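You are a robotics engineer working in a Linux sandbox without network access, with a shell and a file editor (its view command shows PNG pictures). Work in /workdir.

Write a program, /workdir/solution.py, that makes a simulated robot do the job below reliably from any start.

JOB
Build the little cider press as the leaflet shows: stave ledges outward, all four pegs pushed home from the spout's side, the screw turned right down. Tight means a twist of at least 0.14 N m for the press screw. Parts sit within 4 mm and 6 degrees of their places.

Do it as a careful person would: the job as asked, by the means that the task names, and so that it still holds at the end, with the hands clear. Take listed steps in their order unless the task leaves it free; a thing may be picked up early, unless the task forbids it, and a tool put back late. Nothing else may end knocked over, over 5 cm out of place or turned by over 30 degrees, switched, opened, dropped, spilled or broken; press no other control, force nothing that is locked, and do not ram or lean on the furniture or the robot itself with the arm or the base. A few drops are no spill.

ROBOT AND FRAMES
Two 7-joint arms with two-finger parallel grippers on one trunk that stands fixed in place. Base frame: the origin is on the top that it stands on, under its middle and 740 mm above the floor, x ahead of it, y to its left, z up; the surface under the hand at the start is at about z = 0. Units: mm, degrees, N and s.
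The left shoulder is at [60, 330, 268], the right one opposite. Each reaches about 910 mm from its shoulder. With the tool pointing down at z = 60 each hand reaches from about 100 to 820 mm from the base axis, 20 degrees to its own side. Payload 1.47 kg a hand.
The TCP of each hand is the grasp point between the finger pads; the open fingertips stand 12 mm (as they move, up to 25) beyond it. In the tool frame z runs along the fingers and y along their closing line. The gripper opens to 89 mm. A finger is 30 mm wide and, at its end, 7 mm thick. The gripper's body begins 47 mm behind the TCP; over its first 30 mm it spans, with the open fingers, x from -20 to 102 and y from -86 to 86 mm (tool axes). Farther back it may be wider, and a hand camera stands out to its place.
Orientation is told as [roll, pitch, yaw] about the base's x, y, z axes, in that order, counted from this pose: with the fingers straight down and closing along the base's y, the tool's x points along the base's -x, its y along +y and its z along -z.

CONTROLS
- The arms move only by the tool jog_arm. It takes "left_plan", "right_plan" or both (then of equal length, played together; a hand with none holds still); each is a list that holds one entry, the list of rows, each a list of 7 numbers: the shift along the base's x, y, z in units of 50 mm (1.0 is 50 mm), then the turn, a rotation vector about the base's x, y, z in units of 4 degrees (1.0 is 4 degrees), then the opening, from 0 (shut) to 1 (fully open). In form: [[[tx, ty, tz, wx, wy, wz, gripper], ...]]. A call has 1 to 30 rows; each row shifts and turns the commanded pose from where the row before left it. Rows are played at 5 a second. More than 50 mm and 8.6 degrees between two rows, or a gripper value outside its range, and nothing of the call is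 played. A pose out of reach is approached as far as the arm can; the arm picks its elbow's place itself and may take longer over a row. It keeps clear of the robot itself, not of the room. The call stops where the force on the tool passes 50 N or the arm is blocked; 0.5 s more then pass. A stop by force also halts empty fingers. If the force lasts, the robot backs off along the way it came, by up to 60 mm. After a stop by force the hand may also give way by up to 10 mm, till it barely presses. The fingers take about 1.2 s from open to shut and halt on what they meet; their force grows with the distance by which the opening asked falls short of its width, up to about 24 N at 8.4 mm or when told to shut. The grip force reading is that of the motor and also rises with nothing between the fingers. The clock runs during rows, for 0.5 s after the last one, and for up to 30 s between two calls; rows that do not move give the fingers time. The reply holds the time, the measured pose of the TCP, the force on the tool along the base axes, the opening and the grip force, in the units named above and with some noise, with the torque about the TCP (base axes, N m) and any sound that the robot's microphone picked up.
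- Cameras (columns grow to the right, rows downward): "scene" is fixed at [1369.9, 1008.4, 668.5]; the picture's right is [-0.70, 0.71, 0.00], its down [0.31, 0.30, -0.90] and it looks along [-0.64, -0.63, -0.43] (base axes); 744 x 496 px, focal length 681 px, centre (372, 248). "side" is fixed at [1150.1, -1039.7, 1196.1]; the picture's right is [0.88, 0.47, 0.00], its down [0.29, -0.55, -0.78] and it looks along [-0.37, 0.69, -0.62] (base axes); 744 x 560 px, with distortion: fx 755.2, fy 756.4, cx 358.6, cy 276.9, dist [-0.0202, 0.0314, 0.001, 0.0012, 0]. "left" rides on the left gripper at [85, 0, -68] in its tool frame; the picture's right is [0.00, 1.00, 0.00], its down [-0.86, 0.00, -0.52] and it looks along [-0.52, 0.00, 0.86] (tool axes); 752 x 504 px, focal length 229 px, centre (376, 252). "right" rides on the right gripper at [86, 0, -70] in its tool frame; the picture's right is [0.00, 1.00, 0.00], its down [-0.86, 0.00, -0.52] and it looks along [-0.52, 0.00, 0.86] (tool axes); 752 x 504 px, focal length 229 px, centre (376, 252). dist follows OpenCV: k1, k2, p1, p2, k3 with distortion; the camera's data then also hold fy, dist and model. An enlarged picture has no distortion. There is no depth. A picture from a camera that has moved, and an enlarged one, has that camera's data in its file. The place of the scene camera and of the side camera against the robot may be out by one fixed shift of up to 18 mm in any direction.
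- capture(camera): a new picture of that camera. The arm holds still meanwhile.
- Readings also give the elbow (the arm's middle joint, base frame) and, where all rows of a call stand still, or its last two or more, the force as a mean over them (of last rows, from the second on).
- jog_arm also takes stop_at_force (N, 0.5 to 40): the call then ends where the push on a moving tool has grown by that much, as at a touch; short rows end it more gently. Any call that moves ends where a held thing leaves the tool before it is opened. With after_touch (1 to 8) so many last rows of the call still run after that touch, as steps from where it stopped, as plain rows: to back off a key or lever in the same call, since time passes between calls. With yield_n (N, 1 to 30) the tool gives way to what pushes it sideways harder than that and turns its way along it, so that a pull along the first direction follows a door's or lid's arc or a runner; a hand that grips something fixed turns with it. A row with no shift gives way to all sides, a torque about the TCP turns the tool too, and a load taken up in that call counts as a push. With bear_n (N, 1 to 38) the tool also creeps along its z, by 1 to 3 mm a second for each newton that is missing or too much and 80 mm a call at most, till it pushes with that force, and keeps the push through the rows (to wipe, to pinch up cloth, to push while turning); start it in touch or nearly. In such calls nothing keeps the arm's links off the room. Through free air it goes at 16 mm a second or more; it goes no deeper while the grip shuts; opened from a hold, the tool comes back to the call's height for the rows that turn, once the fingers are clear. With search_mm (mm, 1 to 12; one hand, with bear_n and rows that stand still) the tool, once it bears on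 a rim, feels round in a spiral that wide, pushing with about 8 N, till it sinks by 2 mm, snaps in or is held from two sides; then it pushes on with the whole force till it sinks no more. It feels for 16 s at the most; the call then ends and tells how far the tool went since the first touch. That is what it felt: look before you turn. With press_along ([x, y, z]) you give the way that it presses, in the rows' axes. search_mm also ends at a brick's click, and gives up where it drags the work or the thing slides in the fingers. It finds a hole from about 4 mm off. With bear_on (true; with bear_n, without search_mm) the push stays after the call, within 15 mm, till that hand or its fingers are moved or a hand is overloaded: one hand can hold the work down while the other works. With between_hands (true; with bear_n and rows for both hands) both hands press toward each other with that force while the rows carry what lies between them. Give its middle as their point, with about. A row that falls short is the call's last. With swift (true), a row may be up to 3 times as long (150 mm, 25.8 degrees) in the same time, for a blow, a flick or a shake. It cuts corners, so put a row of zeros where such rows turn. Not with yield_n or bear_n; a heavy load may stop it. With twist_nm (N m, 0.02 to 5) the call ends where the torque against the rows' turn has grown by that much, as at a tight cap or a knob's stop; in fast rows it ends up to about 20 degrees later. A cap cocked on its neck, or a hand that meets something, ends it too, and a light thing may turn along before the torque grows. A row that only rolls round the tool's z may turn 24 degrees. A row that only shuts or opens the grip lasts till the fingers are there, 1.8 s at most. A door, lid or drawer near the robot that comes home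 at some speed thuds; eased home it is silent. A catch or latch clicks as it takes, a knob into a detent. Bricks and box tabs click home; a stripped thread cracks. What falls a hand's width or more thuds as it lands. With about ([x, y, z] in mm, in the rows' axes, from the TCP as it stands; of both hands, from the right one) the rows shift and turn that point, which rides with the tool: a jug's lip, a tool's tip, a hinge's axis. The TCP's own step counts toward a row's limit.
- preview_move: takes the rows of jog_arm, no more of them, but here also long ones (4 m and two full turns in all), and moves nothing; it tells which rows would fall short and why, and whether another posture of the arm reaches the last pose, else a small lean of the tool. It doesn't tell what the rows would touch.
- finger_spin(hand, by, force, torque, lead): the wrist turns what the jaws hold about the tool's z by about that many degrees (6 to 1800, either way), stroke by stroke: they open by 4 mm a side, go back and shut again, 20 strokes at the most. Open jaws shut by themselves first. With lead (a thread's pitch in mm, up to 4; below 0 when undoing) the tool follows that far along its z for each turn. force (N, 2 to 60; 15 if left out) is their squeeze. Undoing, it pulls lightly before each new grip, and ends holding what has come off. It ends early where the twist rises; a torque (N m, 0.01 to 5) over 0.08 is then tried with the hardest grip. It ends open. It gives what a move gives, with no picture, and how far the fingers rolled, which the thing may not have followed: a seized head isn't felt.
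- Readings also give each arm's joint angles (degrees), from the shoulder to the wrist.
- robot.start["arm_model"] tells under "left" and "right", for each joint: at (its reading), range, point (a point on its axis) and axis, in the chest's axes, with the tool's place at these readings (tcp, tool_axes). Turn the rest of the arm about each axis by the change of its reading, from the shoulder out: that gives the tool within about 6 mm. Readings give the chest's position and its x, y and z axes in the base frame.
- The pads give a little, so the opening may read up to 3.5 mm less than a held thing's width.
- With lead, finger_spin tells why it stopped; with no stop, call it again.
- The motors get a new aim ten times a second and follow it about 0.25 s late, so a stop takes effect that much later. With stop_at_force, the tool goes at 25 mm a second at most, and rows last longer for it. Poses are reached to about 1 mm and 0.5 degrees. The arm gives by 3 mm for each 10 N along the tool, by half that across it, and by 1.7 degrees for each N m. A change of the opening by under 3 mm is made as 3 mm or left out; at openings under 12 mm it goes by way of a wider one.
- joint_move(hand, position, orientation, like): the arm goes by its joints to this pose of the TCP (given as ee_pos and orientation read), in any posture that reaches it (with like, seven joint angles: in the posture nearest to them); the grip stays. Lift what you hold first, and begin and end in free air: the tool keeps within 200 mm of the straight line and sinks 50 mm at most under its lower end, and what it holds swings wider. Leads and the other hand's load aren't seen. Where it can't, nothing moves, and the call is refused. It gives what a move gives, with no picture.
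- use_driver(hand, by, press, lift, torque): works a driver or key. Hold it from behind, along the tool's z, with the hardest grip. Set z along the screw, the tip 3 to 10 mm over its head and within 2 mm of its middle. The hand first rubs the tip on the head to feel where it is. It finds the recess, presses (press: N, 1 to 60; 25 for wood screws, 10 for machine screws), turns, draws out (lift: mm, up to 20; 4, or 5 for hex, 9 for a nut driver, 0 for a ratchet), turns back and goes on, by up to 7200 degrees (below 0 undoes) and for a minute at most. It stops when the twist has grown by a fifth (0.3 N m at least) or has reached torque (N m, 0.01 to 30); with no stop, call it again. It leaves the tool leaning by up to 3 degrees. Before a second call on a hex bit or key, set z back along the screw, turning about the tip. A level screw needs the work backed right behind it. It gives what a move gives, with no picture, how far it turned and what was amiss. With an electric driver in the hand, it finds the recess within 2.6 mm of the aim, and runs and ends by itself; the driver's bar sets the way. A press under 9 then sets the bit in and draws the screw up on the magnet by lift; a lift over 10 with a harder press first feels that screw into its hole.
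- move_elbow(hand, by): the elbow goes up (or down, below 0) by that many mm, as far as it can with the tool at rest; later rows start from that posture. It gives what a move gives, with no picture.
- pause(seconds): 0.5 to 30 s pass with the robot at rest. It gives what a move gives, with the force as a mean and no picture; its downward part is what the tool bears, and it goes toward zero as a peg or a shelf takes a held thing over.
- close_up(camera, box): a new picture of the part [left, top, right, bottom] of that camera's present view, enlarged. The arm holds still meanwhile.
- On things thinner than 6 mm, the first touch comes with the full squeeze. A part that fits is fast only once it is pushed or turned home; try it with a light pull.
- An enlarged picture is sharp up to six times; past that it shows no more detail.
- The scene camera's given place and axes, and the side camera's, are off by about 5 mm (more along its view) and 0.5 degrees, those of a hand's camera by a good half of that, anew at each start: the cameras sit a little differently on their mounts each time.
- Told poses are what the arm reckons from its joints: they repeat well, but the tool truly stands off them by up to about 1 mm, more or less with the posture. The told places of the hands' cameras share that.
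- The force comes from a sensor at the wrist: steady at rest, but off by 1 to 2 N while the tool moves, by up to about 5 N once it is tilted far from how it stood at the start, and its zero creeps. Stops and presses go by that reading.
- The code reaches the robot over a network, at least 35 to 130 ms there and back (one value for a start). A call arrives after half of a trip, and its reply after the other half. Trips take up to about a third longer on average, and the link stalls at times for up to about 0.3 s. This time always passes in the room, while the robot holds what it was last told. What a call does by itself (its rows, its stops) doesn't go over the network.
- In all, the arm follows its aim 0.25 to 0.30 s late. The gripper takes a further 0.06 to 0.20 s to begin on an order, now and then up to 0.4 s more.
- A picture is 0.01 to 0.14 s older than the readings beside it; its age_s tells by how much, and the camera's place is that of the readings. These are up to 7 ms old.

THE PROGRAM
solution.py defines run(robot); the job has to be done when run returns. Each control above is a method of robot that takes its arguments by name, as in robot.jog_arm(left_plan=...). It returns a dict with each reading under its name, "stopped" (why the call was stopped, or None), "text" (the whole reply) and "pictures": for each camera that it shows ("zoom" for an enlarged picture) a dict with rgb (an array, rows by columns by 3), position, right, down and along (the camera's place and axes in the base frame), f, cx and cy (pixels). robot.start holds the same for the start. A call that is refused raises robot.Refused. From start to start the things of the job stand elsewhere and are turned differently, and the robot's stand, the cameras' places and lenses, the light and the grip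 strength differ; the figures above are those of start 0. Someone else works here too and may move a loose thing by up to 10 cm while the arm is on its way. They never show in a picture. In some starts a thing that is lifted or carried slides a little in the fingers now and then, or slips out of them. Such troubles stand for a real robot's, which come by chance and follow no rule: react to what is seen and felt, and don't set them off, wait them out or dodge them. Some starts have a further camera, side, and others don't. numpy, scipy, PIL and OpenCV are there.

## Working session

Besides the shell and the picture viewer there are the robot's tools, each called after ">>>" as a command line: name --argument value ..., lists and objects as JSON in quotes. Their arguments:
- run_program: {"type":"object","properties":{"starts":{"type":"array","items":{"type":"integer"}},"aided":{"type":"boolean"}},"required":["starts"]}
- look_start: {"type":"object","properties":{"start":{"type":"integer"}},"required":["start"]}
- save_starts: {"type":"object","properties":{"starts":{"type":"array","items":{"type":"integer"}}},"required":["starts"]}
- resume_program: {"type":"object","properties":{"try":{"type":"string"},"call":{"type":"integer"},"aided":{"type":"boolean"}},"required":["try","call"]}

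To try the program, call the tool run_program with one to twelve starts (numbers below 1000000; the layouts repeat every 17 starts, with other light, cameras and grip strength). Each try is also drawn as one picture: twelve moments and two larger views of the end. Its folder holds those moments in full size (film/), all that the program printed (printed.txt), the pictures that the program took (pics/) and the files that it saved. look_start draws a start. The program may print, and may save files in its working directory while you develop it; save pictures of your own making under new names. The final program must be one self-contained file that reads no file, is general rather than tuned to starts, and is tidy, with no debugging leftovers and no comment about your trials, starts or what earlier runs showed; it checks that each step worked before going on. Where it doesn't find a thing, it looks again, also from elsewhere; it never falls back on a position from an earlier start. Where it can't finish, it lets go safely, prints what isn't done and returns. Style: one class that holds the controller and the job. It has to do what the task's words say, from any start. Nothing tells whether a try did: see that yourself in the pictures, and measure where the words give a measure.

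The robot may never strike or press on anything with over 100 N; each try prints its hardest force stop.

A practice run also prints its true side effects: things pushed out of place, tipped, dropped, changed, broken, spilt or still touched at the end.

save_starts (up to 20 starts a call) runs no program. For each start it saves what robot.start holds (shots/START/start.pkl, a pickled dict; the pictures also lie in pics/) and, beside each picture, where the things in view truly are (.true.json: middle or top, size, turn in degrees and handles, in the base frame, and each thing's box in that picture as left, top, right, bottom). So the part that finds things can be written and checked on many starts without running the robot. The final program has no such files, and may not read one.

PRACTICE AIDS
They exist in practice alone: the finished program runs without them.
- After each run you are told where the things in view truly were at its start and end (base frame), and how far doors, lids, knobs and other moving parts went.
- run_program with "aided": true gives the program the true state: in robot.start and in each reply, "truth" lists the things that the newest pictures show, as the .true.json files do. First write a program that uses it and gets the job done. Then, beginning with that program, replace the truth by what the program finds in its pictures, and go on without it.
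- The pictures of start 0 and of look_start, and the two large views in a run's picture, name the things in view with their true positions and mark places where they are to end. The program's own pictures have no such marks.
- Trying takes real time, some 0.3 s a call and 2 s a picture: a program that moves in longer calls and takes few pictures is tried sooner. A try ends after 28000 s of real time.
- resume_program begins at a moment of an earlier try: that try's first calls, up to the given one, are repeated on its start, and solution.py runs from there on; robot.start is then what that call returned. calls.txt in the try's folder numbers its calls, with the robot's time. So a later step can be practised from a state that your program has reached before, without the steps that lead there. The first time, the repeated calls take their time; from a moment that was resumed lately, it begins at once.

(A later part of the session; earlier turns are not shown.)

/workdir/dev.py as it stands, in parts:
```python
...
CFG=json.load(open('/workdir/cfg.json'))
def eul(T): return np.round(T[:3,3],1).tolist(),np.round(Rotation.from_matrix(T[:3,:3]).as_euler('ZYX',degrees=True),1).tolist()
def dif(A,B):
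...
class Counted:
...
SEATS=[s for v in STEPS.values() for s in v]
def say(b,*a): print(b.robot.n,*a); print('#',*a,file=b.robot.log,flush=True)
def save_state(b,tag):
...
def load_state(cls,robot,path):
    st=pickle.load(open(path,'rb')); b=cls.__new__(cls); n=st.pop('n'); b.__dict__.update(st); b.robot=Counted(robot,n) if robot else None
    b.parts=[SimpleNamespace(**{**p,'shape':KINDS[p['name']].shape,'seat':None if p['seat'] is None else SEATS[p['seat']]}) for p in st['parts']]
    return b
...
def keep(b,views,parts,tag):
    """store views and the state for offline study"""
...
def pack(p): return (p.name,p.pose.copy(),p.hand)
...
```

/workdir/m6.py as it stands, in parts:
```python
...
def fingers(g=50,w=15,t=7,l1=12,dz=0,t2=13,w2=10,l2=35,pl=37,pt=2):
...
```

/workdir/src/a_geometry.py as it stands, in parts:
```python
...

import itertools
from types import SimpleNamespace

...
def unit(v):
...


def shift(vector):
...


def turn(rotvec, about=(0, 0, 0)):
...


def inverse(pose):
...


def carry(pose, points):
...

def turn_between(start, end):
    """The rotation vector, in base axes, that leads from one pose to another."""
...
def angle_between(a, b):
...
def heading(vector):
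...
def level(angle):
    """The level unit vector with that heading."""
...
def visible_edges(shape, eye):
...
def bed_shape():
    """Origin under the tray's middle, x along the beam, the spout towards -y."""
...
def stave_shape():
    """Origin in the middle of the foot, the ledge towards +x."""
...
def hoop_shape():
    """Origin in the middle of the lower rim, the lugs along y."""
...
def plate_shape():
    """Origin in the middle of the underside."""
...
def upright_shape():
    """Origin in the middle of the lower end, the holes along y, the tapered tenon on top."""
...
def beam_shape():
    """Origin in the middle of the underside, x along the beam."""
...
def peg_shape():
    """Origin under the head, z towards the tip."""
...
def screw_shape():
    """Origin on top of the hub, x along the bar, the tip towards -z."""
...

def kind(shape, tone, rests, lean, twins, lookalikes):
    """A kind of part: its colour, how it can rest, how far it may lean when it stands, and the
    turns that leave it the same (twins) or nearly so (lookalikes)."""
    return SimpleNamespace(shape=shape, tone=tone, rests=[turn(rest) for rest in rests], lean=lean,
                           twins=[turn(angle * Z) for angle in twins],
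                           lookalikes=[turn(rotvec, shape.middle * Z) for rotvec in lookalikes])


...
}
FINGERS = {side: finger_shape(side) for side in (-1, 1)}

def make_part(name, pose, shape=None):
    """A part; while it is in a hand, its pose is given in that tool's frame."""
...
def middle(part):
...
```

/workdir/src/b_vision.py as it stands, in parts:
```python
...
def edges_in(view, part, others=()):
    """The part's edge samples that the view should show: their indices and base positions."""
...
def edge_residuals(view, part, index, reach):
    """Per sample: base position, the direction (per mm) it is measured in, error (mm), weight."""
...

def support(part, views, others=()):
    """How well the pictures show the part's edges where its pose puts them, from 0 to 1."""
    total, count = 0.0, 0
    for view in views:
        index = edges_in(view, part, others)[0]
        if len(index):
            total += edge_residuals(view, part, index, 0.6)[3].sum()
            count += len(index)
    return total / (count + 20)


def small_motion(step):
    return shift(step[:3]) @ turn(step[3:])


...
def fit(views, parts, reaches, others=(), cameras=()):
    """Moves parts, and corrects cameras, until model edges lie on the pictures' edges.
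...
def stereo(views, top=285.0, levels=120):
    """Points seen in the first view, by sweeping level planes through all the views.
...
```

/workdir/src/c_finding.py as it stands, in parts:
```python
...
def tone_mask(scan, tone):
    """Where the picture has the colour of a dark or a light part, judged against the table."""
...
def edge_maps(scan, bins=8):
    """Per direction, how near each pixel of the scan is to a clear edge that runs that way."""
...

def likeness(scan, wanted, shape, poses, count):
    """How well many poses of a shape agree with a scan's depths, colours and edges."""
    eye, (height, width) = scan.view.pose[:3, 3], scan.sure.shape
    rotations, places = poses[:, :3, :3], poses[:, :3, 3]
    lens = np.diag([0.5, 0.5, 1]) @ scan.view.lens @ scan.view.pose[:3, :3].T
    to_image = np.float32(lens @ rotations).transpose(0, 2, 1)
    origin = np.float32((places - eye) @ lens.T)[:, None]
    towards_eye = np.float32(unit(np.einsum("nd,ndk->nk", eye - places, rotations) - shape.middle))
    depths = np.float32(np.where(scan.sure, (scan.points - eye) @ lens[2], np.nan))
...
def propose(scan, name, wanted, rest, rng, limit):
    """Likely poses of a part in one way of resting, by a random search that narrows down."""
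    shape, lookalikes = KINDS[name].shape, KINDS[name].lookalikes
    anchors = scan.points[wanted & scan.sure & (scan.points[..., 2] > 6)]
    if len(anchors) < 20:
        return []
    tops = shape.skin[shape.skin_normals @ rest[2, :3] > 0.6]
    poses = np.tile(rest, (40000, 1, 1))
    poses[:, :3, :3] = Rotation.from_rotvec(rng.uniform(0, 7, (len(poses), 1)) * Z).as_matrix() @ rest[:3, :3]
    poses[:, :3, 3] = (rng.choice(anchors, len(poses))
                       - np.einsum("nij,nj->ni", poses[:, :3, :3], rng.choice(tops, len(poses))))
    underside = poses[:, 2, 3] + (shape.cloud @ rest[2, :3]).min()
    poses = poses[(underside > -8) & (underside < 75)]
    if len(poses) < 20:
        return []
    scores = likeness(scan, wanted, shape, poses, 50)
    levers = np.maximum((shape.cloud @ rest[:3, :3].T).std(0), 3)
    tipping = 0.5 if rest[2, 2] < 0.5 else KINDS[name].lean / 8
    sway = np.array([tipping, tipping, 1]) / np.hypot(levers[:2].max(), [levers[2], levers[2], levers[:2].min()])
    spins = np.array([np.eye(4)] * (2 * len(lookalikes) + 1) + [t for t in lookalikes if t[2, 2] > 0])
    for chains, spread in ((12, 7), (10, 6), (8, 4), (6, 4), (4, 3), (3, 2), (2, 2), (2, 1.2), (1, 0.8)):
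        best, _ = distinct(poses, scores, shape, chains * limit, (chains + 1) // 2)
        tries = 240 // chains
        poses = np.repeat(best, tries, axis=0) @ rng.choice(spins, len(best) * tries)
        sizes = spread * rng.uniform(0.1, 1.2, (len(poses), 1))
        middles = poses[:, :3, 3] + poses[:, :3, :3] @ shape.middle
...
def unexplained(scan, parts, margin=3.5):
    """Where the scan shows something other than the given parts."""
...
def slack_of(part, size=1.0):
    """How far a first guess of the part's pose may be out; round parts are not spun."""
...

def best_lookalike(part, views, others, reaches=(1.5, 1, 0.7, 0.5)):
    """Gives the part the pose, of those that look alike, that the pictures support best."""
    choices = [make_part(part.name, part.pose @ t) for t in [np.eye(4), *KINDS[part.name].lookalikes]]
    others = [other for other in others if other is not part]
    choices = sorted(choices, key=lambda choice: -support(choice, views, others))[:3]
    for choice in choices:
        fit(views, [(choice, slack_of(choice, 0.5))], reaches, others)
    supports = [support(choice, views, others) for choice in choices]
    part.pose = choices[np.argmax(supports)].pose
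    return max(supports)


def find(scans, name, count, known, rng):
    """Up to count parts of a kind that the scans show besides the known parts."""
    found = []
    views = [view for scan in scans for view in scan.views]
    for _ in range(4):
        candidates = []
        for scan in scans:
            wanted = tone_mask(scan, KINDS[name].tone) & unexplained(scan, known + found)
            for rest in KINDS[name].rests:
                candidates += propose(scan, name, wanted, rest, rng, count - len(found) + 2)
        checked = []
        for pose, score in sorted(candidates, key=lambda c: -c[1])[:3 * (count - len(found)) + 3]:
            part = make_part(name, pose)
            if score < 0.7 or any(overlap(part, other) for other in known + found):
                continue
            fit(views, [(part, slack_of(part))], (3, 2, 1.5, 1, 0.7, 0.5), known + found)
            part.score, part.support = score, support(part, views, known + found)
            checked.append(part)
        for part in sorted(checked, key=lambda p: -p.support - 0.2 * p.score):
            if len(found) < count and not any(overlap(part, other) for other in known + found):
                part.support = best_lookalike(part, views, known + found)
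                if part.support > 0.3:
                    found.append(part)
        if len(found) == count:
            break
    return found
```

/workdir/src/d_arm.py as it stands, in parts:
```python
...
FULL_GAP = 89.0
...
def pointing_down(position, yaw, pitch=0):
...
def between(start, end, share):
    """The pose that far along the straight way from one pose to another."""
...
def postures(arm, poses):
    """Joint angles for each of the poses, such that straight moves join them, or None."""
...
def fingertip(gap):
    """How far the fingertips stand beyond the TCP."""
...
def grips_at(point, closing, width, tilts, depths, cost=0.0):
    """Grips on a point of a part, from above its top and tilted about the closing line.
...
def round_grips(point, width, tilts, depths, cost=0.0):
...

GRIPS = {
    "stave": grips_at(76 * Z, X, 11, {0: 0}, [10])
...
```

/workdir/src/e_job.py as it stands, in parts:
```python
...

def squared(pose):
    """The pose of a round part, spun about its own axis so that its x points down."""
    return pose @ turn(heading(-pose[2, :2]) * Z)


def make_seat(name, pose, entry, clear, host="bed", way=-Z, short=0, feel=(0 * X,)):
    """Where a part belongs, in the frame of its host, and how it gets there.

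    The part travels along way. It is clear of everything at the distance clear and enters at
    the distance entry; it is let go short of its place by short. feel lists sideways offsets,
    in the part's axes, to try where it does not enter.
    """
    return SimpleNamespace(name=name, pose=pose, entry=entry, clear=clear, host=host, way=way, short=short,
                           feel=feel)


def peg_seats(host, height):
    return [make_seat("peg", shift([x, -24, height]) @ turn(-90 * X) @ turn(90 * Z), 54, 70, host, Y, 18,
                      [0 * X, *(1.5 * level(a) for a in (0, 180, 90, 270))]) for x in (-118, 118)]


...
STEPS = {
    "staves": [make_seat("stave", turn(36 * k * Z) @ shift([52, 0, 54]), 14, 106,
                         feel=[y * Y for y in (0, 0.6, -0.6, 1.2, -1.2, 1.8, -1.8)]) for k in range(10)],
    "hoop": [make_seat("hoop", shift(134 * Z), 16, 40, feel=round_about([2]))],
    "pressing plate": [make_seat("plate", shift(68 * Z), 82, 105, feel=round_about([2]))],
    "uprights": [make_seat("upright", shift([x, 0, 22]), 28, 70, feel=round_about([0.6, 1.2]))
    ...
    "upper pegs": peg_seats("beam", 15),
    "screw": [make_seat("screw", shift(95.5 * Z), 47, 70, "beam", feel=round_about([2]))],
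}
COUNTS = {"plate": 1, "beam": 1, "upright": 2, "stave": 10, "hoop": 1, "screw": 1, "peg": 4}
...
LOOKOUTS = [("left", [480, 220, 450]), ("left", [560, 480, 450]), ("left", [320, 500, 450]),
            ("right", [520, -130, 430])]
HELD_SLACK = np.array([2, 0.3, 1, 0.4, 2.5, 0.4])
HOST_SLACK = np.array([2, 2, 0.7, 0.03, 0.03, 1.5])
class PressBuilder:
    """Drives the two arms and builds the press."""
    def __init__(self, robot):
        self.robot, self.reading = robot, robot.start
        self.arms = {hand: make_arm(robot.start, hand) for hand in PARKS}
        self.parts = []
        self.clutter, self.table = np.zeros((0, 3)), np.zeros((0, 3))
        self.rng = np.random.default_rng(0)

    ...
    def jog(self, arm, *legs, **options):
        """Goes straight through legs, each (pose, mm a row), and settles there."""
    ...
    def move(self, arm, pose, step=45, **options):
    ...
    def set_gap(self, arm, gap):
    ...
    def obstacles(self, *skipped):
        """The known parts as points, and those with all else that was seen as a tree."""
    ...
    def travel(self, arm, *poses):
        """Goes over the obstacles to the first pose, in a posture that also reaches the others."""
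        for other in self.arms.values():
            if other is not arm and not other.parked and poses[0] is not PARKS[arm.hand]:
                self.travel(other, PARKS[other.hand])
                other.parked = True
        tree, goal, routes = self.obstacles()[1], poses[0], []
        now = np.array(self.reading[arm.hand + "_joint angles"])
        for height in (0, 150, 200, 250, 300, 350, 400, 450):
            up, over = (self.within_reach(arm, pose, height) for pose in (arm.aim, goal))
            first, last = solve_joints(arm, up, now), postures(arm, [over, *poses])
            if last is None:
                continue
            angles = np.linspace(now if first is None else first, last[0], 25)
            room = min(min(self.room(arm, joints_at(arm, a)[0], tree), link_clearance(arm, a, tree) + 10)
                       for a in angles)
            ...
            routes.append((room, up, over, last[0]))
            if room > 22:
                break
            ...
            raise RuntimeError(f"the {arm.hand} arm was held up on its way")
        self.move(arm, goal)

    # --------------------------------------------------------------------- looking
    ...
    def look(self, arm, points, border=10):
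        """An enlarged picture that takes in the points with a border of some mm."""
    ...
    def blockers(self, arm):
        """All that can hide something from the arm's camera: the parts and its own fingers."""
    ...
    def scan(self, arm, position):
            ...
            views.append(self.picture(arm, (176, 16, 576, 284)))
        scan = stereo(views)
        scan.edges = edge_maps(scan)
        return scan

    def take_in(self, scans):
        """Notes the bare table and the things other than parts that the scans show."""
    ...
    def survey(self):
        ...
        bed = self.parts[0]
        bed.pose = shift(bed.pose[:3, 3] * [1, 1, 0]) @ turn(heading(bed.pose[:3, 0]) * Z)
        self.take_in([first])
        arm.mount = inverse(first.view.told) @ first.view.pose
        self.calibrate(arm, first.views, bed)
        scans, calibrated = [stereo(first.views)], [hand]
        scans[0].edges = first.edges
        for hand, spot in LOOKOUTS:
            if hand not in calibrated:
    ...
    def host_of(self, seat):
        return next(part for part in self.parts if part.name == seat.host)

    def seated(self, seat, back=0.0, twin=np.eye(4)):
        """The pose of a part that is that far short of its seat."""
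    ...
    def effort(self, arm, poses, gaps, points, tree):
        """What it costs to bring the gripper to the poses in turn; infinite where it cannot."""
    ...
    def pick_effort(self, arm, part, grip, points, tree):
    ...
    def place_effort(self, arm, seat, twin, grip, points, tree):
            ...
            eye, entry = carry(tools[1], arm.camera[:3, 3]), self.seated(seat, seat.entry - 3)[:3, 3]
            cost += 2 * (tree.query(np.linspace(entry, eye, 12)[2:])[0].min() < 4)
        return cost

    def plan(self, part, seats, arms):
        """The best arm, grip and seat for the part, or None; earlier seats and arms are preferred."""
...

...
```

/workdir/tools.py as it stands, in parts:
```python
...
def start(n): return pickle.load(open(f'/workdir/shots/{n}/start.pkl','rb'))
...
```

View /workdir/tmp/m1.png

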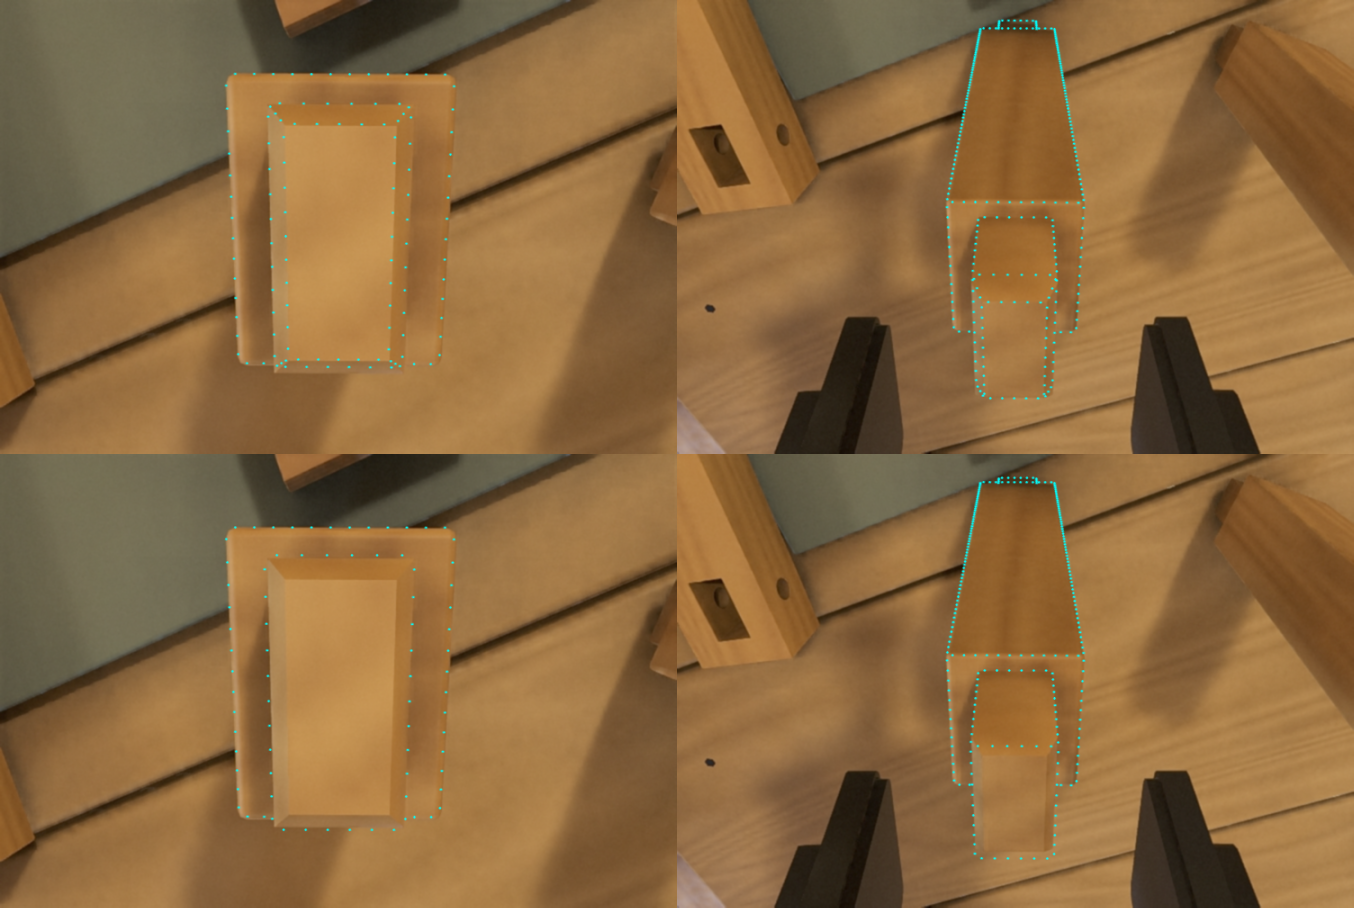

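```bash
cd /workdir; python - <<'E'
f='/workdir/src/b_vision.py'; s=open(f).read()
a=s.index('def support('); b=s.index('def small_motion')
s=s[:a]+'''def edge_matches(part, views, others):
    """For each edge sample that the views should show, how well they do, from 0 to 1."""
    shown = [(view, edges_in(view, part, others)[0]) for view in views]
    return np.concatenate([[]] + [edge_residuals(view, part, index, 0.6)[3] for view, index in shown if len(index)])


def support(part, views, others=()):
    """How well, on average, the pictures show the part's edges where its pose puts them."""
    matches = edge_matches(part, views, others)
    return matches.sum() / (len(matches) + 20)


def evidence(part, views, others=()):
    """How many more of the part's edges show than would by chance; compares rival poses."""
    return (edge_matches(part, views, others) - 0.3).sum()


'''+s[b:]
open(f,'w').write(s)

f='/workdir/src/c_finding.py'; s=open(f).read()
a=s.index('def best_lookalike('); b=s.index('def find(')
s=s[:a]+'''def best_of(part, poses, slack, views, others, reaches):
    """Fits the part from each of the poses and keeps the best; returns its support."""
    others = [other for other in others if other is not part]
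    rivals = [SimpleNamespace(**{**vars(part), "pose": pose}) for pose in poses]
    for rival in rivals:
        fit(views, [(rival, slack)], reaches, others)
    best = max(rivals, key=lambda rival: evidence(rival, views, others))
    part.pose = best.pose
    return support(best, views, others)


def best_lookalike(part, views, others, reaches=(1.5, 1, 0.7, 0.5)):
    """Gives the part the pose, of those that look alike, that the pictures support best."""
    others = [other for other in others if other is not part]
    poses = [part.pose @ t for t in KINDS[part.name].lookalikes]
    poses = [pose for pose in poses if pose[2, 2] > -0.95]
    poses.sort(key=lambda pose: -evidence(make_part(part.name, pose), views, others))
    return best_of(part, [part.pose] + poses[:2], slack_of(part, 0.5), views, others, reaches)


def covers(part, other):
    """Whether some of the part lies over the other."""
    upper, lower = (carry(p.pose, p.shape.cloud[::3]) for p in (part, other))
    distances, nearest = cKDTree(lower[:, :2]).query(upper[:, :2], distance_upper_bound=2)
    over = np.isfinite(distances)
    return over.sum() > 8 and np.median(upper[over, 2] - lower[nearest[over], 2]) > 0


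'''+s[b:]
s=s.replace('''def find(scans, name, count, known, rng):
    """Up to count parts of a kind that the scans show besides the known parts."""
    found = []
    views = [view for scan in scans for view in scan.views]
    for _ in range(4):
        candidates = []
        for scan in scans:
            wanted = tone_mask(scan, KINDS[name].tone) & unexplained(scan, known + found)
            for rest in KINDS[name].rests:
''','''def find(scans, name, count, known, rng, rounds=(False, False, True, True)):
    """Up to count parts of a kind that the scans show besides the known parts.

    Each of the rounds tells whether the part is also sought as if it had fallen.
    """
    found = []
    views = [view for scan in scans for view in scan.views]
    for fallen in rounds:
        candidates = []
        for scan in scans:
            wanted = tone_mask(scan, KINDS[name].tone) & unexplained(scan, known + found)
            for rest in KINDS[name].rests + fallen * KINDS[name].fallen:
''')
s=s.replace("anchors = scan.points[wanted & scan.sure & (scan.points[..., 2] > 6)]","anchors = scan.points[wanted & scan.sure & scan.new & (scan.points[..., 2] > 6)]")
s=s.replace("tipping = 0.5 if rest[2, 2] < 0.5 else KINDS[name].lean / 8","tipping = 0.5 if rest[2, 2] < 0.99 else KINDS[name].lean / 8")
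s=s.replace("tops = shape.skin[shape.skin_normals @ rest[2, :3] > 0.6]","tops = shape.skin[shape.skin_normals @ rest[2, :3] > 0.45]")
s=s.replace("(underside < 75)]","(underside < 160)]") if False else s
open(f,'w').write(s)

f='/workdir/src/a_geometry.py'; s=open(f).read()
a=s.index('def kind('); b=s.index('FINGERS = ')
s=s[:a]+'''def kind(shape, tone, rests, fallen, aside, lean, twins, lookalikes):
    """A kind of part and its colour.

    rests, fallen and aside list turns: how it usually rests, how else it may lie, and how it
    may be put down. lean tells how far it may be off plumb when it stands. twins are the spins
    that leave it the same, lookalikes the turns that nearly do.
    """
    turns = lambda rotvecs: [turn(rotvec) for rotvec in rotvecs]
    return SimpleNamespace(shape=shape, tone=tone, rests=turns(rests), fallen=turns(fallen), aside=turns(aside),
                           lean=lean, twins=turns(angle * Z for angle in twins),
                           lookalikes=[turn(rotvec, shape.middle * Z) for rotvec in lookalikes])


STANDING, ON_FACE, ON_BACK, ON_SIDE = 0 * Z, 90 * Y, -90 * Y, 90 * X
LEANING = [angle * axis for angle in (30, 60) for axis in (X, Y)]
KINDS = {
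    "bed": kind(bed_shape(), "any", [STANDING], [], [], 0.05, [0], [36 * k * Z for k in range(1, 10)]),
    "plate": kind(plate_shape(), "any", [STANDING], [20 * Y, 108 * Y], [STANDING], 1, range(0, 360, 15), []),
    "beam": kind(beam_shape(), "light", [STANDING], [ON_SIDE, 20 * Y, 20 * X], [STANDING], 4, [0, 180], []),
    "upright": kind(upright_shape(), "light", [STANDING, ON_FACE, ON_SIDE, 68 * Y, 68 * X], LEANING,
                    [ON_FACE, ON_SIDE], 0.2, [0, 180], [90 * Z, 180 * X]),
    "stave": kind(stave_shape(), "light", [STANDING], [ON_FACE, ON_BACK, ON_SIDE, *LEANING],
                  [STANDING, ON_FACE, ON_BACK], 0.2, [0], [180 * Z, 180 * X, 180 * Y]),
    "hoop": kind(hoop_shape(), "dark", [STANDING], [20 * X, 20 * Y], [STANDING], 1, [0, 180],
                 [10 * k * Z for k in range(1, 18)]),
    "screw": kind(screw_shape(), "dark", [STANDING], [ON_SIDE, 60 * X], [ON_SIDE], 0.5, [0, 180], []),
    "peg": kind(peg_shape(), "dark", [ON_FACE], [60 * Y, 120 * Y], [ON_FACE], 1, [0], []),
}
'''+s[b:]
open(f,'w').write(s)

f='/workdir/src/d_arm.py'; s=open(f).read()
a=s.index('GRIPS = {')
s=s[:a]+'''ANY_TILT = {45: 9, 60: 9, 75: 9, 90: 9, 110: 10, 135: 11, 180: 11}
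GRIPS = {
    "stave": grips_at(76 * Z, X, 11, {0: 0}, [10, 2])
    + grips_at(62 * Z, X, 11, {45: 6, 60: 6, 75: 6, 90: 7}, [10, 6, 2])
    + grips_at(62 * Z, Y, 27, {60: 7, 75: 6, 90: 7}, [4, 2, 0, -2, -4])
    + [grip for z in (15, 45, 80) for closing, width, depths in ((X, 11, [10, 4]), (Y, 27, [4, 0]))
       for grip in grips_at(z * Z, closing, width, ANY_TILT, depths)],
    "hoop": [grip for y in (-77, 77) for grip in grips_at(y * Y + 8 * Z, X, 7.6, {0: 0, 20: 3}, [6, 3, 0])]
    + [grip for a in range(0, 360, 30) for grip in grips_at(57.5 * level(a) + 8 * Z, level(a), 5, {0: 9}, [6, 2])],
    "plate": round_grips(88 * Z, 30, {0: 0, 30: 4}, [14])
    + round_grips(80 * Z, 30, {45: 6, 60: 7, 90: 8}, [12, 6]),
    "upright": [grip for closing, width in ((Y, 30), (X, 36)) for grip in
                grips_at(162 * Z, closing, width, {0: 0}, [6], 0.2 * (width - 30))
                + grips_at(150 * Z, closing, width, {30: 3, 45: 4, 60: 5}, [8, 4, 0])
                + grips_at(120 * Z, closing, width, {60: 6, 75: 6, 90: 6}, [12, 8, 4], 1)
                + grips_at(101 * Z, closing, width, {75: 6, 90: 5, 105: 6, 130: 8}, [12, 8, 4])],
    "beam": [grip for x in (0, -12, 12) for grip in
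             grips_at(x * X + 15 * Z, Y, 48, {0: 0, 20: 3}, [9, 4], 0.3 * abs(x))],
    "screw": grips_at(-11 * Z, Y, 24, {0: 0, 45: 6, 60: 7}, [9, 5])
    + grips_at(-40 * Z, X, 13, {75: 8, 90: 8}, [7, 5, 3]),
    "peg": grips_at(-9 * Z, Y, 16, {90: 0, 100: 0.5, 105: 0.7, 110: 1, 120: 3}, [6, 4, 2, 0])
    + grips_at(-9 * Z, Y, 16, {0: 8, 45: 8}, [8, 4]) + grips_at(20 * Z, Y, 8.6, ANY_TILT, [5, 3]),
}
'''
open(f,'w').write(s)
f='/workdir/src/a_geometry.py'; s=open(f).read()
s=s.replace("import itertools\n","import heapq\nimport itertools\n")
open(f,'w').write(s)

f='/workdir/src/e_job.py'; s=open(f).read()
a=s.index('    def plan(self')
s=s[:a]+'''    def plans(self, part, seats):
        """Yields ways to bring the part to one of the seats, best first; early seats are preferred."""
        points, tree = self.obstacles(part)
        order, queue = itertools.count(), []

        def offer(cost, **choice):
            if np.isfinite(cost):
                heapq.heappush(queue, (cost, next(order), choice))

        for arm in self.arms.values():
            if part.hand == arm.hand:
                width = self.reading[arm.hand + "_finger_gap"]
                offer(0, arm=arm, grip=SimpleNamespace(pose=inverse(part.pose), width=width))
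            elif not part.hand:
                for grip in GRIPS[part.name]:
                    offer(grip.cost + 3 * arm.parked, arm=arm, grip=grip)
        while queue:
            cost, _, choice = heapq.heappop(queue)
            if "checked" in choice:
                yield SimpleNamespace(cost=cost, **choice)
            elif "seat" in choice:
                offer(cost + self.place_effort(points=points, tree=tree, **choice), checked=True, **choice)
            else:
                cost += 0 if part.hand else self.pick_effort(part=part, points=points, tree=tree, **choice)
                for rank, seat in enumerate(seats):
                    for twin in KINDS[part.name].twins if seat.host else [np.eye(4)]:
                        offer(cost + 0.5 * rank ** 0.7, seat=seat, twin=twin, **choice)

    def spare_seats(self, part):
        """Places on the bare table where the part can be put down, the handiest first."""
        taken = cKDTree(self.obstacles(part)[1].data[:, :2])
        bare = cKDTree(self.table[:, :2])
        here = self.arms[part.hand].aim[:3, 3] if part.hand else middle(part)
        spots = np.mgrid[220:700:30, -500:800:30].reshape(2, -1).T
        margins = np.array([level(a)[:2] * 35 for a in range(0, 360, 45)])
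        seats = []
        for rest in KINDS[part.name].aside:
            found = []
            for yaw in range(0, 360, 45):
                pose = turn(yaw * Z) @ rest @ shift(-part.shape.middle)
                corners = carry(pose, part.shape.cloud)
                outline = corners[::len(corners) // 40, :2]
                room = taken.query(spots[:, None] + outline, distance_upper_bound=70)[0].min(1).clip(0, 70)
                rim = (outline[::4, None] + margins).reshape(-1, 2)
                on_table = (bare.query(spots[:, None] + rim, distance_upper_bound=25)[0] < 25).all(1)
                cost = np.linalg.norm(spots - here[:2], axis=1) / 4 - 2 * room
                usable = np.nonzero(on_table & (room > 20))[0]
                for arm in self.arms.values():
                    near = usable[np.linalg.norm(spots[usable] - arm.points[0, :2], axis=1) < 640]
                    for k in near[np.argsort(cost[near])][:9:4]:
                        found.append((cost[k], shift([*spots[k], -corners[:, 2].min()]) @ pose))
            seats += [make_seat(part.name, pose, 0, 40, None) for _, pose in sorted(found, key=lambda f: f[0])]
        return seats

    def plan_aside(self, part, seats):
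        """A way to put the part down, if possible such that it can go on to one of the seats."""
        others, fallback, tried = [other for other in self.parts if other is not part], None, []
        for choice in self.plans(part, self.spare_seats(part)):
            if any(choice.seat is seat for seat in tried):
                continue
            tried.append(choice.seat)
            fallback = fallback or choice
            everything, self.parts = self.parts, others
            onward = next(self.plans(make_part(part.name, choice.seat.pose), seats), None)
            self.parts = everything
            if onward or not seats:
                return choice
            if len(tried) == 25:
                break
        return fallback

    # -------------------------------------------------------------------- handling

    def lose(self, part):
        """Forgets a part that is not where it was, and notes where to begin looking for it."""
        self.trail = self.arms[part.hand].aim[:3, 3] if part.hand else middle(part)
        self.parts = [other for other in self.parts if other is not part]

    def inspect(self, arm, part, grip):
        """Measures a loose part from two places, and ends facing it with the fingers open."""
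        tree, views = self.obstacles()[1], []
        front = part.pose @ grip.pose @ shift(-50 * Z)
        for offset in ([-75, 0, -25], [-40, 50, -25], [-40, -50, -25], [0, 60, 0], [0, -60, 0], [0, 0, -30]):
            aside = front @ shift(offset)
            if postures(arm, [aside, front]) and self.room(arm, aside, tree) > 15:
                break
        arm.gap = min(grip.width + 14, FULL_GAP)
        self.travel(arm, aside, front, part.pose @ grip.pose)
        views.append(self.look(arm, carry(part.pose, part.shape.cloud)))
        self.move(arm, front, 20)
        views.append(self.look(arm, carry(part.pose, part.shape.cloud)))
        fit(views, [(part, slack_of(part))], (3, 2, 1.5, 1, 0.7, 0.5, 0.4), self.blockers(arm))
        if best_lookalike(part, views, self.blockers(arm), (1, 0.7, 0.5, 0.3)) < 0.38:
            self.lose(part)
            raise RuntimeError(f"the {part.name} is not where it was")

    def take(self, part, planner):
        """Looks at the part, plans again where that shows it otherwise, and lifts it."""
        for _ in range(3):
            square(part)
            choice, expected = planner(), part.pose
            if not choice:
                raise RuntimeError(f"the {part.name} cannot be gripped")
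            self.inspect(choice.arm, part, choice.grip)
            square(part)
            if close(expected @ choice.grip.pose, part.pose @ choice.grip.pose, 6, 8):
                break
        else:
            raise RuntimeError(f"the {part.name} could not be measured")
        arm, tool = choice.arm, part.pose @ choice.grip.pose
        self.move(arm, tool @ shift(-45 * Z))
        if self.jog(arm, (tool, 5), stop_at_force=5):
            self.set_gap(arm, 0)
        if not -4 < self.reading[arm.hand + "_finger_gap"] - choice.grip.width < 1.5 or arm.gap:
            self.withdraw(arm, choice.grip.width + 14)
            raise RuntimeError(f"the fingers did not close on the {part.name}")
        part.pose, part.hand = inverse(choice.grip.pose), arm.hand
        if not self.jog(arm, (shift(12 * Z) @ tool, 3), (shift(45 * Z) @ tool, 5), stop_at_force=12):
            self.let_go(arm, part)
            raise RuntimeError(f"the {part.name} is caught")
        return choice

    def withdraw(self, arm, gap):
        self.set_gap(arm, gap)
        self.jog(arm, (arm.aim @ shift(-10 * Z), 5), (arm.aim @ shift(-50 * Z), 20))

    def let_go(self, arm, part):
        part.pose, part.hand = self.tool(arm) @ part.pose, None
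        self.withdraw(arm, self.reading[arm.hand + "_finger_gap"] + 9)

    def measure_held(self, arm, part, host, views):
        """Fits the held part, which may have slid in the fingers, and the part it goes into."""
        others, reaches = self.blockers(arm), (3, 2, 1.5, 1, 0.7, 0.5)
        if best_of(part, [part.pose], HELD_SLACK, views, others, reaches) < 0.55:
            slides = [turn(angle * Y, 14 * Z) @ shift(slide * self.tool(arm)[2, :3] * [-1, 0, -1])
                      for angle in (0, -5, 5, -10, 10, -17, 17) for slide in (0, 5)]
            best_of(part, [slide @ part.pose for slide in slides], HELD_SLACK, views, others, reaches)
        if host:
            before = host.pose
            seen = best_of(host, [before], HOST_SLACK, views, others, reaches)
            fit(views, [(part, HELD_SLACK), (host, HOST_SLACK)], (0.7, 0.5, 0.4, 0.3), others)
            self.follow(host, before)
            if seen < 0.4:
                self.survey_again(middle(host))
                raise RuntimeError(f"the {host.name} is not where it was")

    def follow(self, host, before):
        """Moves the parts built so far along with one of them that was measured anew."""
        for part in self.parts:
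            if part is not host and (part.seat or part.name == "bed") and (host.seat or host.name == "bed"):
                part.pose = host.pose @ inverse(before) @ part.pose

    def steer(self, arm, part, wanted, tip):
        """The aim that puts the tip of the held part where the wanted pose has it."""
        return shift(carry(wanted, tip) - carry(self.tool(arm) @ part.pose, tip)) @ arm.aim

    def insert(self, arm, part, seat, twin):
        """Brings the held part into its seat, looking at both on the way."""
        host = self.host_of(seat)
        place = lambda back: self.seated(seat, back, twin)
        own = lambda: carry(self.tool(arm) @ part.pose, part.shape.cloud)
        self.travel(arm, *(place(back) @ inverse(part.pose) for back in (seat.clear, seat.short)))
        wide = self.look(arm, np.r_[own(), carry(host.pose, host.shape.points)] if host else own())
        self.measure_held(arm, part, host, [wide])
        way = unit(place(0)[:3, 3] - place(1)[:3, 3])
        lead = carry(place(0), part.shape.cloud) @ way
        tip = part.shape.cloud[lead > lead.max() - 2].mean(0)
        if not close(arm.aim, place(seat.clear) @ inverse(part.pose), 3, 3):
            self.move(arm, place(seat.clear) @ inverse(part.pose), 10)
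        self.move(arm, place(seat.entry + 6) @ inverse(part.pose), 5, stop_at_force=4)
        for offset in seat.feel:
            self.measure_held(arm, part, host, [wide, self.look(arm, own(), 25)])
            if not close(self.tool(arm) @ part.pose, place(seat.entry + 6), 4, 1):
                self.move(arm, place(seat.entry + 6) @ inverse(part.pose), 3)
            self.jog(arm, (self.steer(arm, part, place(seat.entry + 3.5) @ shift(offset), tip), 2))
            aim = between(arm.aim, self.steer(arm, part, place(seat.entry + 3.5) @ shift(offset), tip), 0.7)
            legs = [(seat.entry + 2, 2), (seat.entry - 4, 1), (seat.short + 3, 4), (seat.short - seat.beyond, 1)]
            self.jog(arm, *((shift((seat.entry + 3.5 - back) * way) @ aim, step)
                            for back, step in legs[2 * (seat.entry == 0):]), stop_at_force=4)
            self.missing = (carry(place(seat.short), tip) - carry(self.tool(arm) @ part.pose, tip)) @ way
            if self.missing < 6:
                return
            self.jog(arm, (self.steer(arm, part, place(seat.entry + 6), tip), 3))
        raise RuntimeError(f"the {part.name} did not go into its place")

    def push_home(self, peg, seat):
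        """Pushes a peg fully in with the edge of the shut fingers."""
        points, tree = self.obstacles(peg)
        home, choices = self.seated(seat), []
        way, end = home[:3, 2], carry(home, -18.5 * Z)
        for arm, tilt, roll in itertools.product(self.arms.values(), (25, 35, 45), (0, 90, -90, 180)):
            tool = pointing_down(0 * Z, heading(way), -tilt) @ turn(roll * Z)
            edge = np.round(unit(way @ tool[:3, :2])) * [15, 7.2]
            tool = shift(end - carry(tool, [*edge, fingertip(0) - 1.5])) @ tool
            poses = [shift(z * Z - back * way) @ tool for back, z in ((35, 40), (35, 0), (0, 0))]
            cost = self.effort(arm, poses, [0] * 3, points, tree) + 0.05 * tilt + 3 * arm.parked + (roll != 0)
            choices.append((cost, arm, poses))
        cost, arm, (above, before, last) = min(choices, key=lambda choice: choice[0])
        if not np.isfinite(cost):
            raise RuntimeError("the peg's head cannot be reached")
        self.travel(arm, above, before, last)
        self.set_gap(arm, 0)
        self.move(arm, before, 5, stop_at_force=4)
        self.jog(arm, (shift(-5 * way) @ last, 3), (shift(4 * way) @ last, 1), stop_at_force=4)
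        self.missing = (last[:3, 3] - self.tool(arm)[:3, 3]) @ way
        peg.pose = shift(-self.missing * way) @ home
        self.jog(arm, (shift(-10 * way) @ arm.aim, 10), (above, 30))
        return arm

    def sits(self, arm, part, seat, views):
        """Whether the views show the part in that seat; its pose is measured on the way."""
        slack = np.array([1, 1, 3, 1.5, 1.5, 0 if part.name in ("peg", "plate") else 2])
        seen = best_of(part, [part.pose], slack, views, self.blockers(arm), (2.5, 2, 1.5, 1, 0.7, 0.5, 0.4))
        self.check = seen, part.pose
        if seen < 0.3:
            self.lose(part)
        return seen >= 0.3 and in_seat(part, self.seated(seat))

    def put(self, choice, part):
        """Brings the held part to the chosen seat, lets go and checks that it sits there."""
        arm, seat = choice.arm, choice.seat
        self.insert(arm, part, seat, choice.twin)
        self.let_go(arm, part)
        part.pose = part.pose @ inverse(choice.twin)
        if part.name == "peg" and seat.host:
            arm = self.push_home(part, seat)
        views = [self.look(arm, carry(part.pose, part.shape.cloud), 20)]
        if self.sits(arm, part, seat, views):
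            part.seat = seat if seat.host else None
        elif seat.host:
            raise RuntimeError(f"the {part.name} does not sit in its place")

    def set_aside(self, part, seats):
        planner = lambda: self.plan_aside(part, seats)
        choice = planner() if part.hand else self.take(part, planner)
        if not choice:
            raise RuntimeError(f"there is no room for the {part.name}")
        self.put(choice, part)

    # -------------------------------------------------------------------- building

    def free_seats(self, name):
        """The empty seats of the first unfinished step for that kind of part."""
        for seats in STEPS.values():
            free = [seat for seat in seats if not any(part.seat is seat for part in self.parts)]
            if free and seats[0].name == name:
                return free if self.host_of(free[0]).seat or free[0].host == "bed" else []
        return []

    def add_part(self, seats):
        """Adds one part to the press, or does what has to come before that."""
        name, bed = seats[0].name, self.parts[0]
        loose = [part for part in self.parts if part is not bed and not part.seat]
        wanted = [part for part in loose if part.name == name]
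        far = self.arms["left"].points[0] if name == "stave" else bed.pose[:3, 3]
        part = max(wanted, key=lambda part: np.linalg.norm(middle(part) - far) + 1000 * covers(part, bed))
        for below in (bed, part):
            for other in loose:
                if other is not part and covers(other, below):
                    return self.set_aside(other, self.free_seats(other.name))
        first = heading(self.arms["right"].points[0] - bed.pose[:3, 3]) - 90
        seats = sorted(seats, key=lambda seat: (heading(self.seated(seat)[:3, 3] - bed.pose[:3, 3]) - first) % 360)
        square(part)
        planner = lambda: next(self.plans(part, seats), None)
        if planner():
            self.put(self.take(part, planner), part)
        else:
            self.set_aside(part, seats)

    def missing_parts(self):
        return {name: lack for name, count in COUNTS.items()
                if (lack := count - sum(part.name == name for part in self.parts))}

    def survey_again(self, spot):
        """Scans the table around a spot, brings the known parts up to date and finds lost ones."""
        arm = min(self.arms.values(), key=lambda arm: np.linalg.norm(spot - arm.points[0]) + 120 * arm.parked
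                  - 1000 * bool(self.held(arm)))
        way = (spot - arm.points[0]) * [1, 1, 0]
        position = arm.points[0] * [1, 1, 0] + unit(way) * np.clip(np.linalg.norm(way), 330, 560)
        scan = self.scan(arm, position + max(400, self.obstacles()[0][:, 2].max() + 190) * Z)
        scan.new = np.isinf(cKDTree(self.clutter).query(scan.points, distance_upper_bound=8)[0])
        bed = self.parts[0]
        for part in list(self.parts):
            others = [other for other in self.blockers(arm) if other is not part]
            if part.hand or len(edges_in(scan.view, part, others)[0]) < 0.6 * len(
                    visible_edges(part.shape, carry(inverse(part.pose), scan.view.pose[:3, 3]))):
                continue
            before = part.pose
            seen = best_of(part, [before], slack_of(part, 0.7), scan.views, others, (3, 2, 1.5, 1, 0.7, 0.5))
            if part is bed:
                if seen < 0.45:
                    bed.pose = next((found.pose for found in find([scan], "bed", 1, [], self.rng)), before)
                bed.pose = upright_on_table(bed.pose)
                self.follow(bed, before)
            elif seen < 0.3:
                self.lose(part)
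            elif part.seat and not in_seat(part, self.seated(part.seat)):
                part.seat = None
        for name, count in self.missing_parts().items():
            known = [part for part in self.parts if not part.hand]
            self.parts += find([scan], name, count, known, self.rng, (True, True))
        self.take_in([scan])

    def search(self, name):
        """Looks for a lost part, first where it was last known and then all over the table."""
        spots = [np.array([*position[:2], 0.0]) for _, position in LOOKOUTS] + [np.array([*p, 0.0]) for p in OUTSKIRTS]
        if self.trail is not None:
            spots = [self.trail] + sorted(spots, key=lambda spot: np.linalg.norm(spot - self.trail))
        for spot in spots:
            self.survey_again(spot)
            if name not in self.missing_parts():
                return
        raise RuntimeError(f"a {name} was not found")

    def recover(self):
        """Sorts out what the hands hold after a setback."""
        for arm in self.arms.values():
            for part in self.held(arm):
                if self.reading[arm.hand + "_finger_gap"] < 3:
                    self.lose(part)
                    self.set_gap(arm, 30)

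    def work(self):
        """Takes the next step that is not done; tells whether there was one."""
        for seats in STEPS.values():
            free = [seat for seat in seats if not any(part.seat is seat for part in self.parts)]
            if not free:
                continue
            name = free[0].name
            held = next((part for part in self.parts if part.hand), None)
            if held:
                choice = next(self.plans(held, free if held.name == name else []), None)
                if choice:
                    self.put(choice, held)
                else:
                    self.set_aside(held, self.free_seats(held.name))
            elif name in self.missing_parts():
                self.search(name)
            else:
                self.add_part(free)
            return True
        return False

    def build(self):
        self.survey()
        setbacks = 0
        while setbacks < 12:
            try:
                if not self.work():
                    return
            except (RuntimeError, self.robot.Refused) as problem:
                print(f"Setback: {problem}.")
                setbacks += 1
                self.recover()


def run(robot):
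    PressBuilder(robot).build()
'''
s=s.replace('''def squared(pose):
    """The pose of a round part, spun about its own axis so that its x points down."""
    return pose @ turn(heading(-pose[2, :2]) * Z)
''','''def square(part):
    """Spins a peg or a tipped plate, which looks the same either way, so that its x points down."""
    if part.name in ("peg", "plate") and part.pose[2, 2] < 0.99:
        part.pose = part.pose @ turn(heading(-part.pose[2, :2]) * Z)


def upright_on_table(pose):
    return shift(pose[:3, 3] * [1, 1, 0]) @ turn(heading(pose[:3, 0]) * Z)


def close(pose, other, distance, angle):
    return (np.linalg.norm(pose[:3, 3] - other[:3, 3]) < distance
            and np.linalg.norm(turn_between(pose, other)) < angle)


def in_seat(part, seat_pose):
    """Whether the part's middle and its axes lie near enough to where they belong."""
    axes = [2] if part.name in ("peg", "plate", "screw") else [0, 2]
    return (np.linalg.norm(middle(part) - carry(seat_pose, part.shape.middle)) < 3.5
            and all(angle_between(part.pose[:3, k], seat_pose[:3, k]) < 5 for k in axes))
''')
s=s.replace('''way=-Z, short=0, feel=(0 * X,)):''','''way=-Z, short=0, beyond=4, feel=(0 * X,)):''')
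s=s.replace('''                           feel=feel)''','''                           beyond=beyond, feel=feel)''')
s=s.replace("54, 70, host, Y, 18,\n","54, 70, host, Y, 18, 0,\n")
s=s.replace('''47, 70, "beam", feel''','''47, 70, "beam", short=8, beyond=14, feel''')
s=s.replace('''HELD_SLACK =''','''OUTSKIRTS = [(620, 130), (300, 230), (640, -120), (400, -330), (480, 720), (230, 700), (300, -60)]
HELD_SLACK =''')
s=s.replace('''        self.parts = []
''','''        self.parts, self.trail = [], None
''',1)
s=s.replace("return next(part for part in self.parts if part.name == seat.host)","return next((part for part in self.parts if part.name == seat.host), None)")
s=s.replace("cost += 2 * (tree.query","cost += 0.3 * (tree.query")
s=s.replace("        bed.pose = shift(bed.pose[:3, 3] * [1, 1, 0]) @ turn(heading(bed.pose[:3, 0]) * Z)\n","        bed.pose = upright_on_table(bed.pose)\n")
s=s.replace('''        scan.edges = edge_maps(scan)
        return scan''','''        return scan''')
s=s.replace('''        scan = stereo(views)
        return scan''','''        return make_scan(views)''')
s=s.replace('''        scans, calibrated = [stereo(first.views)], [hand]
        scans[0].edges = first.edges
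''','''        scans, calibrated = [make_scan(first.views)], [hand]
''')
s=s.replace("for height in (0, 150, 200, 250, 300, 350, 400, 450):","for height in (0, *range(120, 481, 30)):").replace("if room > 22:","if room > 18:").replace("        self.move(arm, goal)\n","        self.move(arm, goal, 20)\n")
open(f,'w').write(s)
f='/workdir/src/c_finding.py'; s=open(f).read()
s=s.replace('''def likeness(''','''def make_scan(views):
    """A stereo scan with its edge maps; new marks where a part may be sought."""
    scan = stereo(views)
    scan.edges, scan.new = edge_maps(scan), np.ones(scan.sure.shape, bool)
    return scan


def likeness(''')
open(f,'w').write(s)
E
cat > devrun.py <<'E'
B=None
def L(*a): print('#',*a,file=B.robot.log,flush=True)
def snap(views,parts,others,who):
    keep(B,views,([(p.name,a,p.hand,p.pose.copy()) for p,a in parts],[pack(o) for o in others]),who)
    L(' fit',who,*[f'{p.name} {dif(a,p.pose)} s{support(p,views,list(others)):.2f}' for p,a in parts])
_bl=best_lookalike
def best_lookalike(part,views,others,*a):
    r=_bl(part,views,others,*a)
    if sys._getframe(1).f_code.co_name=='inspect': snap(views,[(part,B.exp)],others,'inspect')
    return r
class Dev(PressBuilder):
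    def inspect(s,arm,part,grip):
        s.exp=part.pose; L('inspect',part.name,eul(part.pose),arm.hand,'grip',eul(grip.pose),grip.width); return super().inspect(arm,part,grip)
    def measure_held(s,arm,part,host,views):
        P=[(p,p.pose) for p in (part,host) if p]
        try: super().measure_held(arm,part,host,views)
        finally: snap(views,P,s.blockers(arm),'held')
    def sits(s,arm,part,seat,views):
        a=part.pose; r=super().sits(arm,part,seat,views); snap(views,[(part,a)],s.blockers(arm),'sits'); L(' sits',r,'off',dif(s.seated(seat),part.pose),'missing',round(s.missing,1)); return r
    def put(s,c,part):
        L('put',part.name,c.arm.hand,'cost',round(c.cost,1),[i for i,x in enumerate(SEATS) if x is c.seat] or eul(c.seat.pose)); super().put(c,part)
    def survey_again(s,spot):
        t=time.time(); old=list(s.parts); super().survey_again(spot)
        say(s,'survey_again',spot.round(),'new',[(p.name,eul(p.pose),round(p.support,2)) for p in s.parts if not any(p is o for o in old)],'missing',s.missing_parts(),round(time.time()-t))
    def scan(s,arm,position):
        sc=super().scan(arm,position); keep(s,sc.views,([],[pack(p) for p in s.parts]),'scan'); return sc
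    def set_aside(s,part,seats): say(s,'aside',part.name); super().set_aside(part,seats)
    def survey(s):
        if not s.parts:
            t=time.time(); super().survey(); say(s,'survey',round(time.time()-t),[round(float(a.quality),2) for a in s.arms.values()],s.missing_parts())
    def work(s):
        save_state(s,[p.name for p in s.parts if p.seat][-1:])
        if sum(p.seat is not None for p in s.parts)>=CFG.get('parts',99): return False
        try: return super().work()
        except Exception as e: L('EXC',e); print(s.robot.n,end=' '); raise
if os.path.exists('/workdir/devx.py'): exec(open('/workdir/devx.py').read())
def run(robot):
    global B
    t=time.time()
    if robot.start['clock']==0: B=Dev(Counted(robot))
    else: B=load_state(Dev,robot,CFG['state'])
    try: B.build()
    except Exception: traceback.print_exc(limit=-3,file=sys.stdout)
    save_state(B,'end'); print('placed',sum(p.seat is not None for p in B.parts),'real',round(time.time()-t))
E
sed -i "s/b.__dict__.update(st);/b.trail=None; b.__dict__.update(st);/" dev.py
echo '{"state":"/workdir/runs/017_start68/state336.pkl"}' > cfg.json; ./p build.py dev.py; ./p -c "import solution"; grep -c . runs/017_start68/calls.txt; tail -2 runs/017_start68/calls.txt | cut -c1-200
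```

```text
342
341 582.7 s close_up
342 587.1 s jog_arm
```

>>> resume_program --try "runs/017_start68" --call 336

```text
start 68: the program ran to its end; ended at 1056 s after 296 calls; force stops 1, the hardest at 50 N; side effects: none; picture: runs/018_start68/film.png
truly, at the start (base frame, mm): press bed middle [485.0, 190.0, 36.0], turned 101.0 degrees; basket stave middle [603.0, -235.0, 58.0], turned -2.0 degrees; basket stave middle [606.0, -185.0, 58.0], turned -2.0 degrees; basket stave middle [608.0, -135.0, 58.0], turned -2.0 degrees; basket stave middle [610.0, -85.0, 58.0], turned -2.0 degrees; basket stave middle [612.0, -35.0, 58.0], turned -2.0 degrees; basket stave middle [532.0, -232.0, 58.0], turned -2.0 degrees; basket stave middle [534.0, -182.0, 58.0], turned -2.0 degrees; basket stave middle [536.0, -132.0, 58.0], turned -2.0 degrees; basket stave middle [538.0, -82.0, 58.0], turned -2.0 degrees; basket stave middle [540.0, -32.0, 58.0], turned -2.0 degrees; iron hoop middle [426.0, -182.0, 18.0], turned 88.0 degrees; pressing plate middle [447.0, 497.0, 62.0], turned -97.0 degrees; oak upright middle [292.0, 432.0, 101.0], turned 50.0 degrees; oak upright middle [327.0, 529.0, 101.0], turned 159.0 degrees; dark peg middle [666.0, 362.0, 6.0], turned -127.0 degrees
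truly, at the end (base frame, mm): press bed middle [485.0, 191.0, 36.0], turned 101.0 degrees; basket stave middle [422.0, 195.0, 102.0], turned 173.0 degrees; basket stave middle [452.0, 142.0, 102.0], turned -115.0 degrees; basket stave middle [428.0, 164.0, 102.0], turned -151.0 degrees; basket stave middle [519.0, 213.0, 102.0], turned 29.0 degrees; basket stave middle [525.0, 182.0, 102.0], turned -7.0 degrees; basket stave middle [511.0, 153.0, 102.0], turned -43.0 degrees; basket stave middle [483.0, 138.0, 102.0], turned -79.0 degrees; basket stave middle [463.0, 239.0, 102.0], turned 101.0 degrees; basket stave middle [495.0, 235.0, 102.0], turned 65.0 degrees; basket stave middle [436.0, 223.0, 102.0], turned 137.0 degrees; iron hoop middle [475.0, 189.0, 142.0], turned 101.0 degrees; pressing plate middle [473.0, 188.0, 120.0], turned -67.0 degrees; oak upright middle [450.0, 304.0, 123.0], turned 101.0 degrees; oak upright middle [496.0, 73.0, 123.0], turned 101.0 degrees; dark peg middle [640.0, 67.0, 6.0], turned 90.0 degrees
403 Setback: the peg does not sit in its place.
415 survey_again [503.  75.  36.] new [('peg', ([530.6, -193.2, 17.2], [173.2, 89.4, -94.2]), np.float64(0.4))] missing {} 11
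425 Setback: the fingers did not close on the peg.
434 Setback: the fingers did not close on the peg.
443 Setback: the fingers did not close on the peg.
448 Setback: the peg is not where it was.
461 survey_again [ 529. -212.   17.] new [('peg', ([533.0, 88.9, 24.2], [-130.5, 30.4, 157.4]), np.float64(0.43))] missing {} 10
489 Setback: the peg does not sit in its place.
501 survey_again [459. 306.  36.] new [('peg', ([291.1, 32.2, 27.4], [38.1, 76.8, -51.1]), np.float64(0.4))] missing {} 10
511 Setback: the fingers did not close on the peg.
521 Setback: the fingers did not close on the peg.
558 Setback: the peg did not go into its place.
558 aside peg
solution.py:1457: UserWarning: Gimbal lock detected. Setting third angle to zero since it is not possible to uniquely determine all angles.
  self.put(choice, part)
605 Setback: the peg did not go into its place.
605 aside peg
627 Setback: the fingers did not close on the peg.
632 Setback: the peg is not where it was.
placed 14 real 303
```

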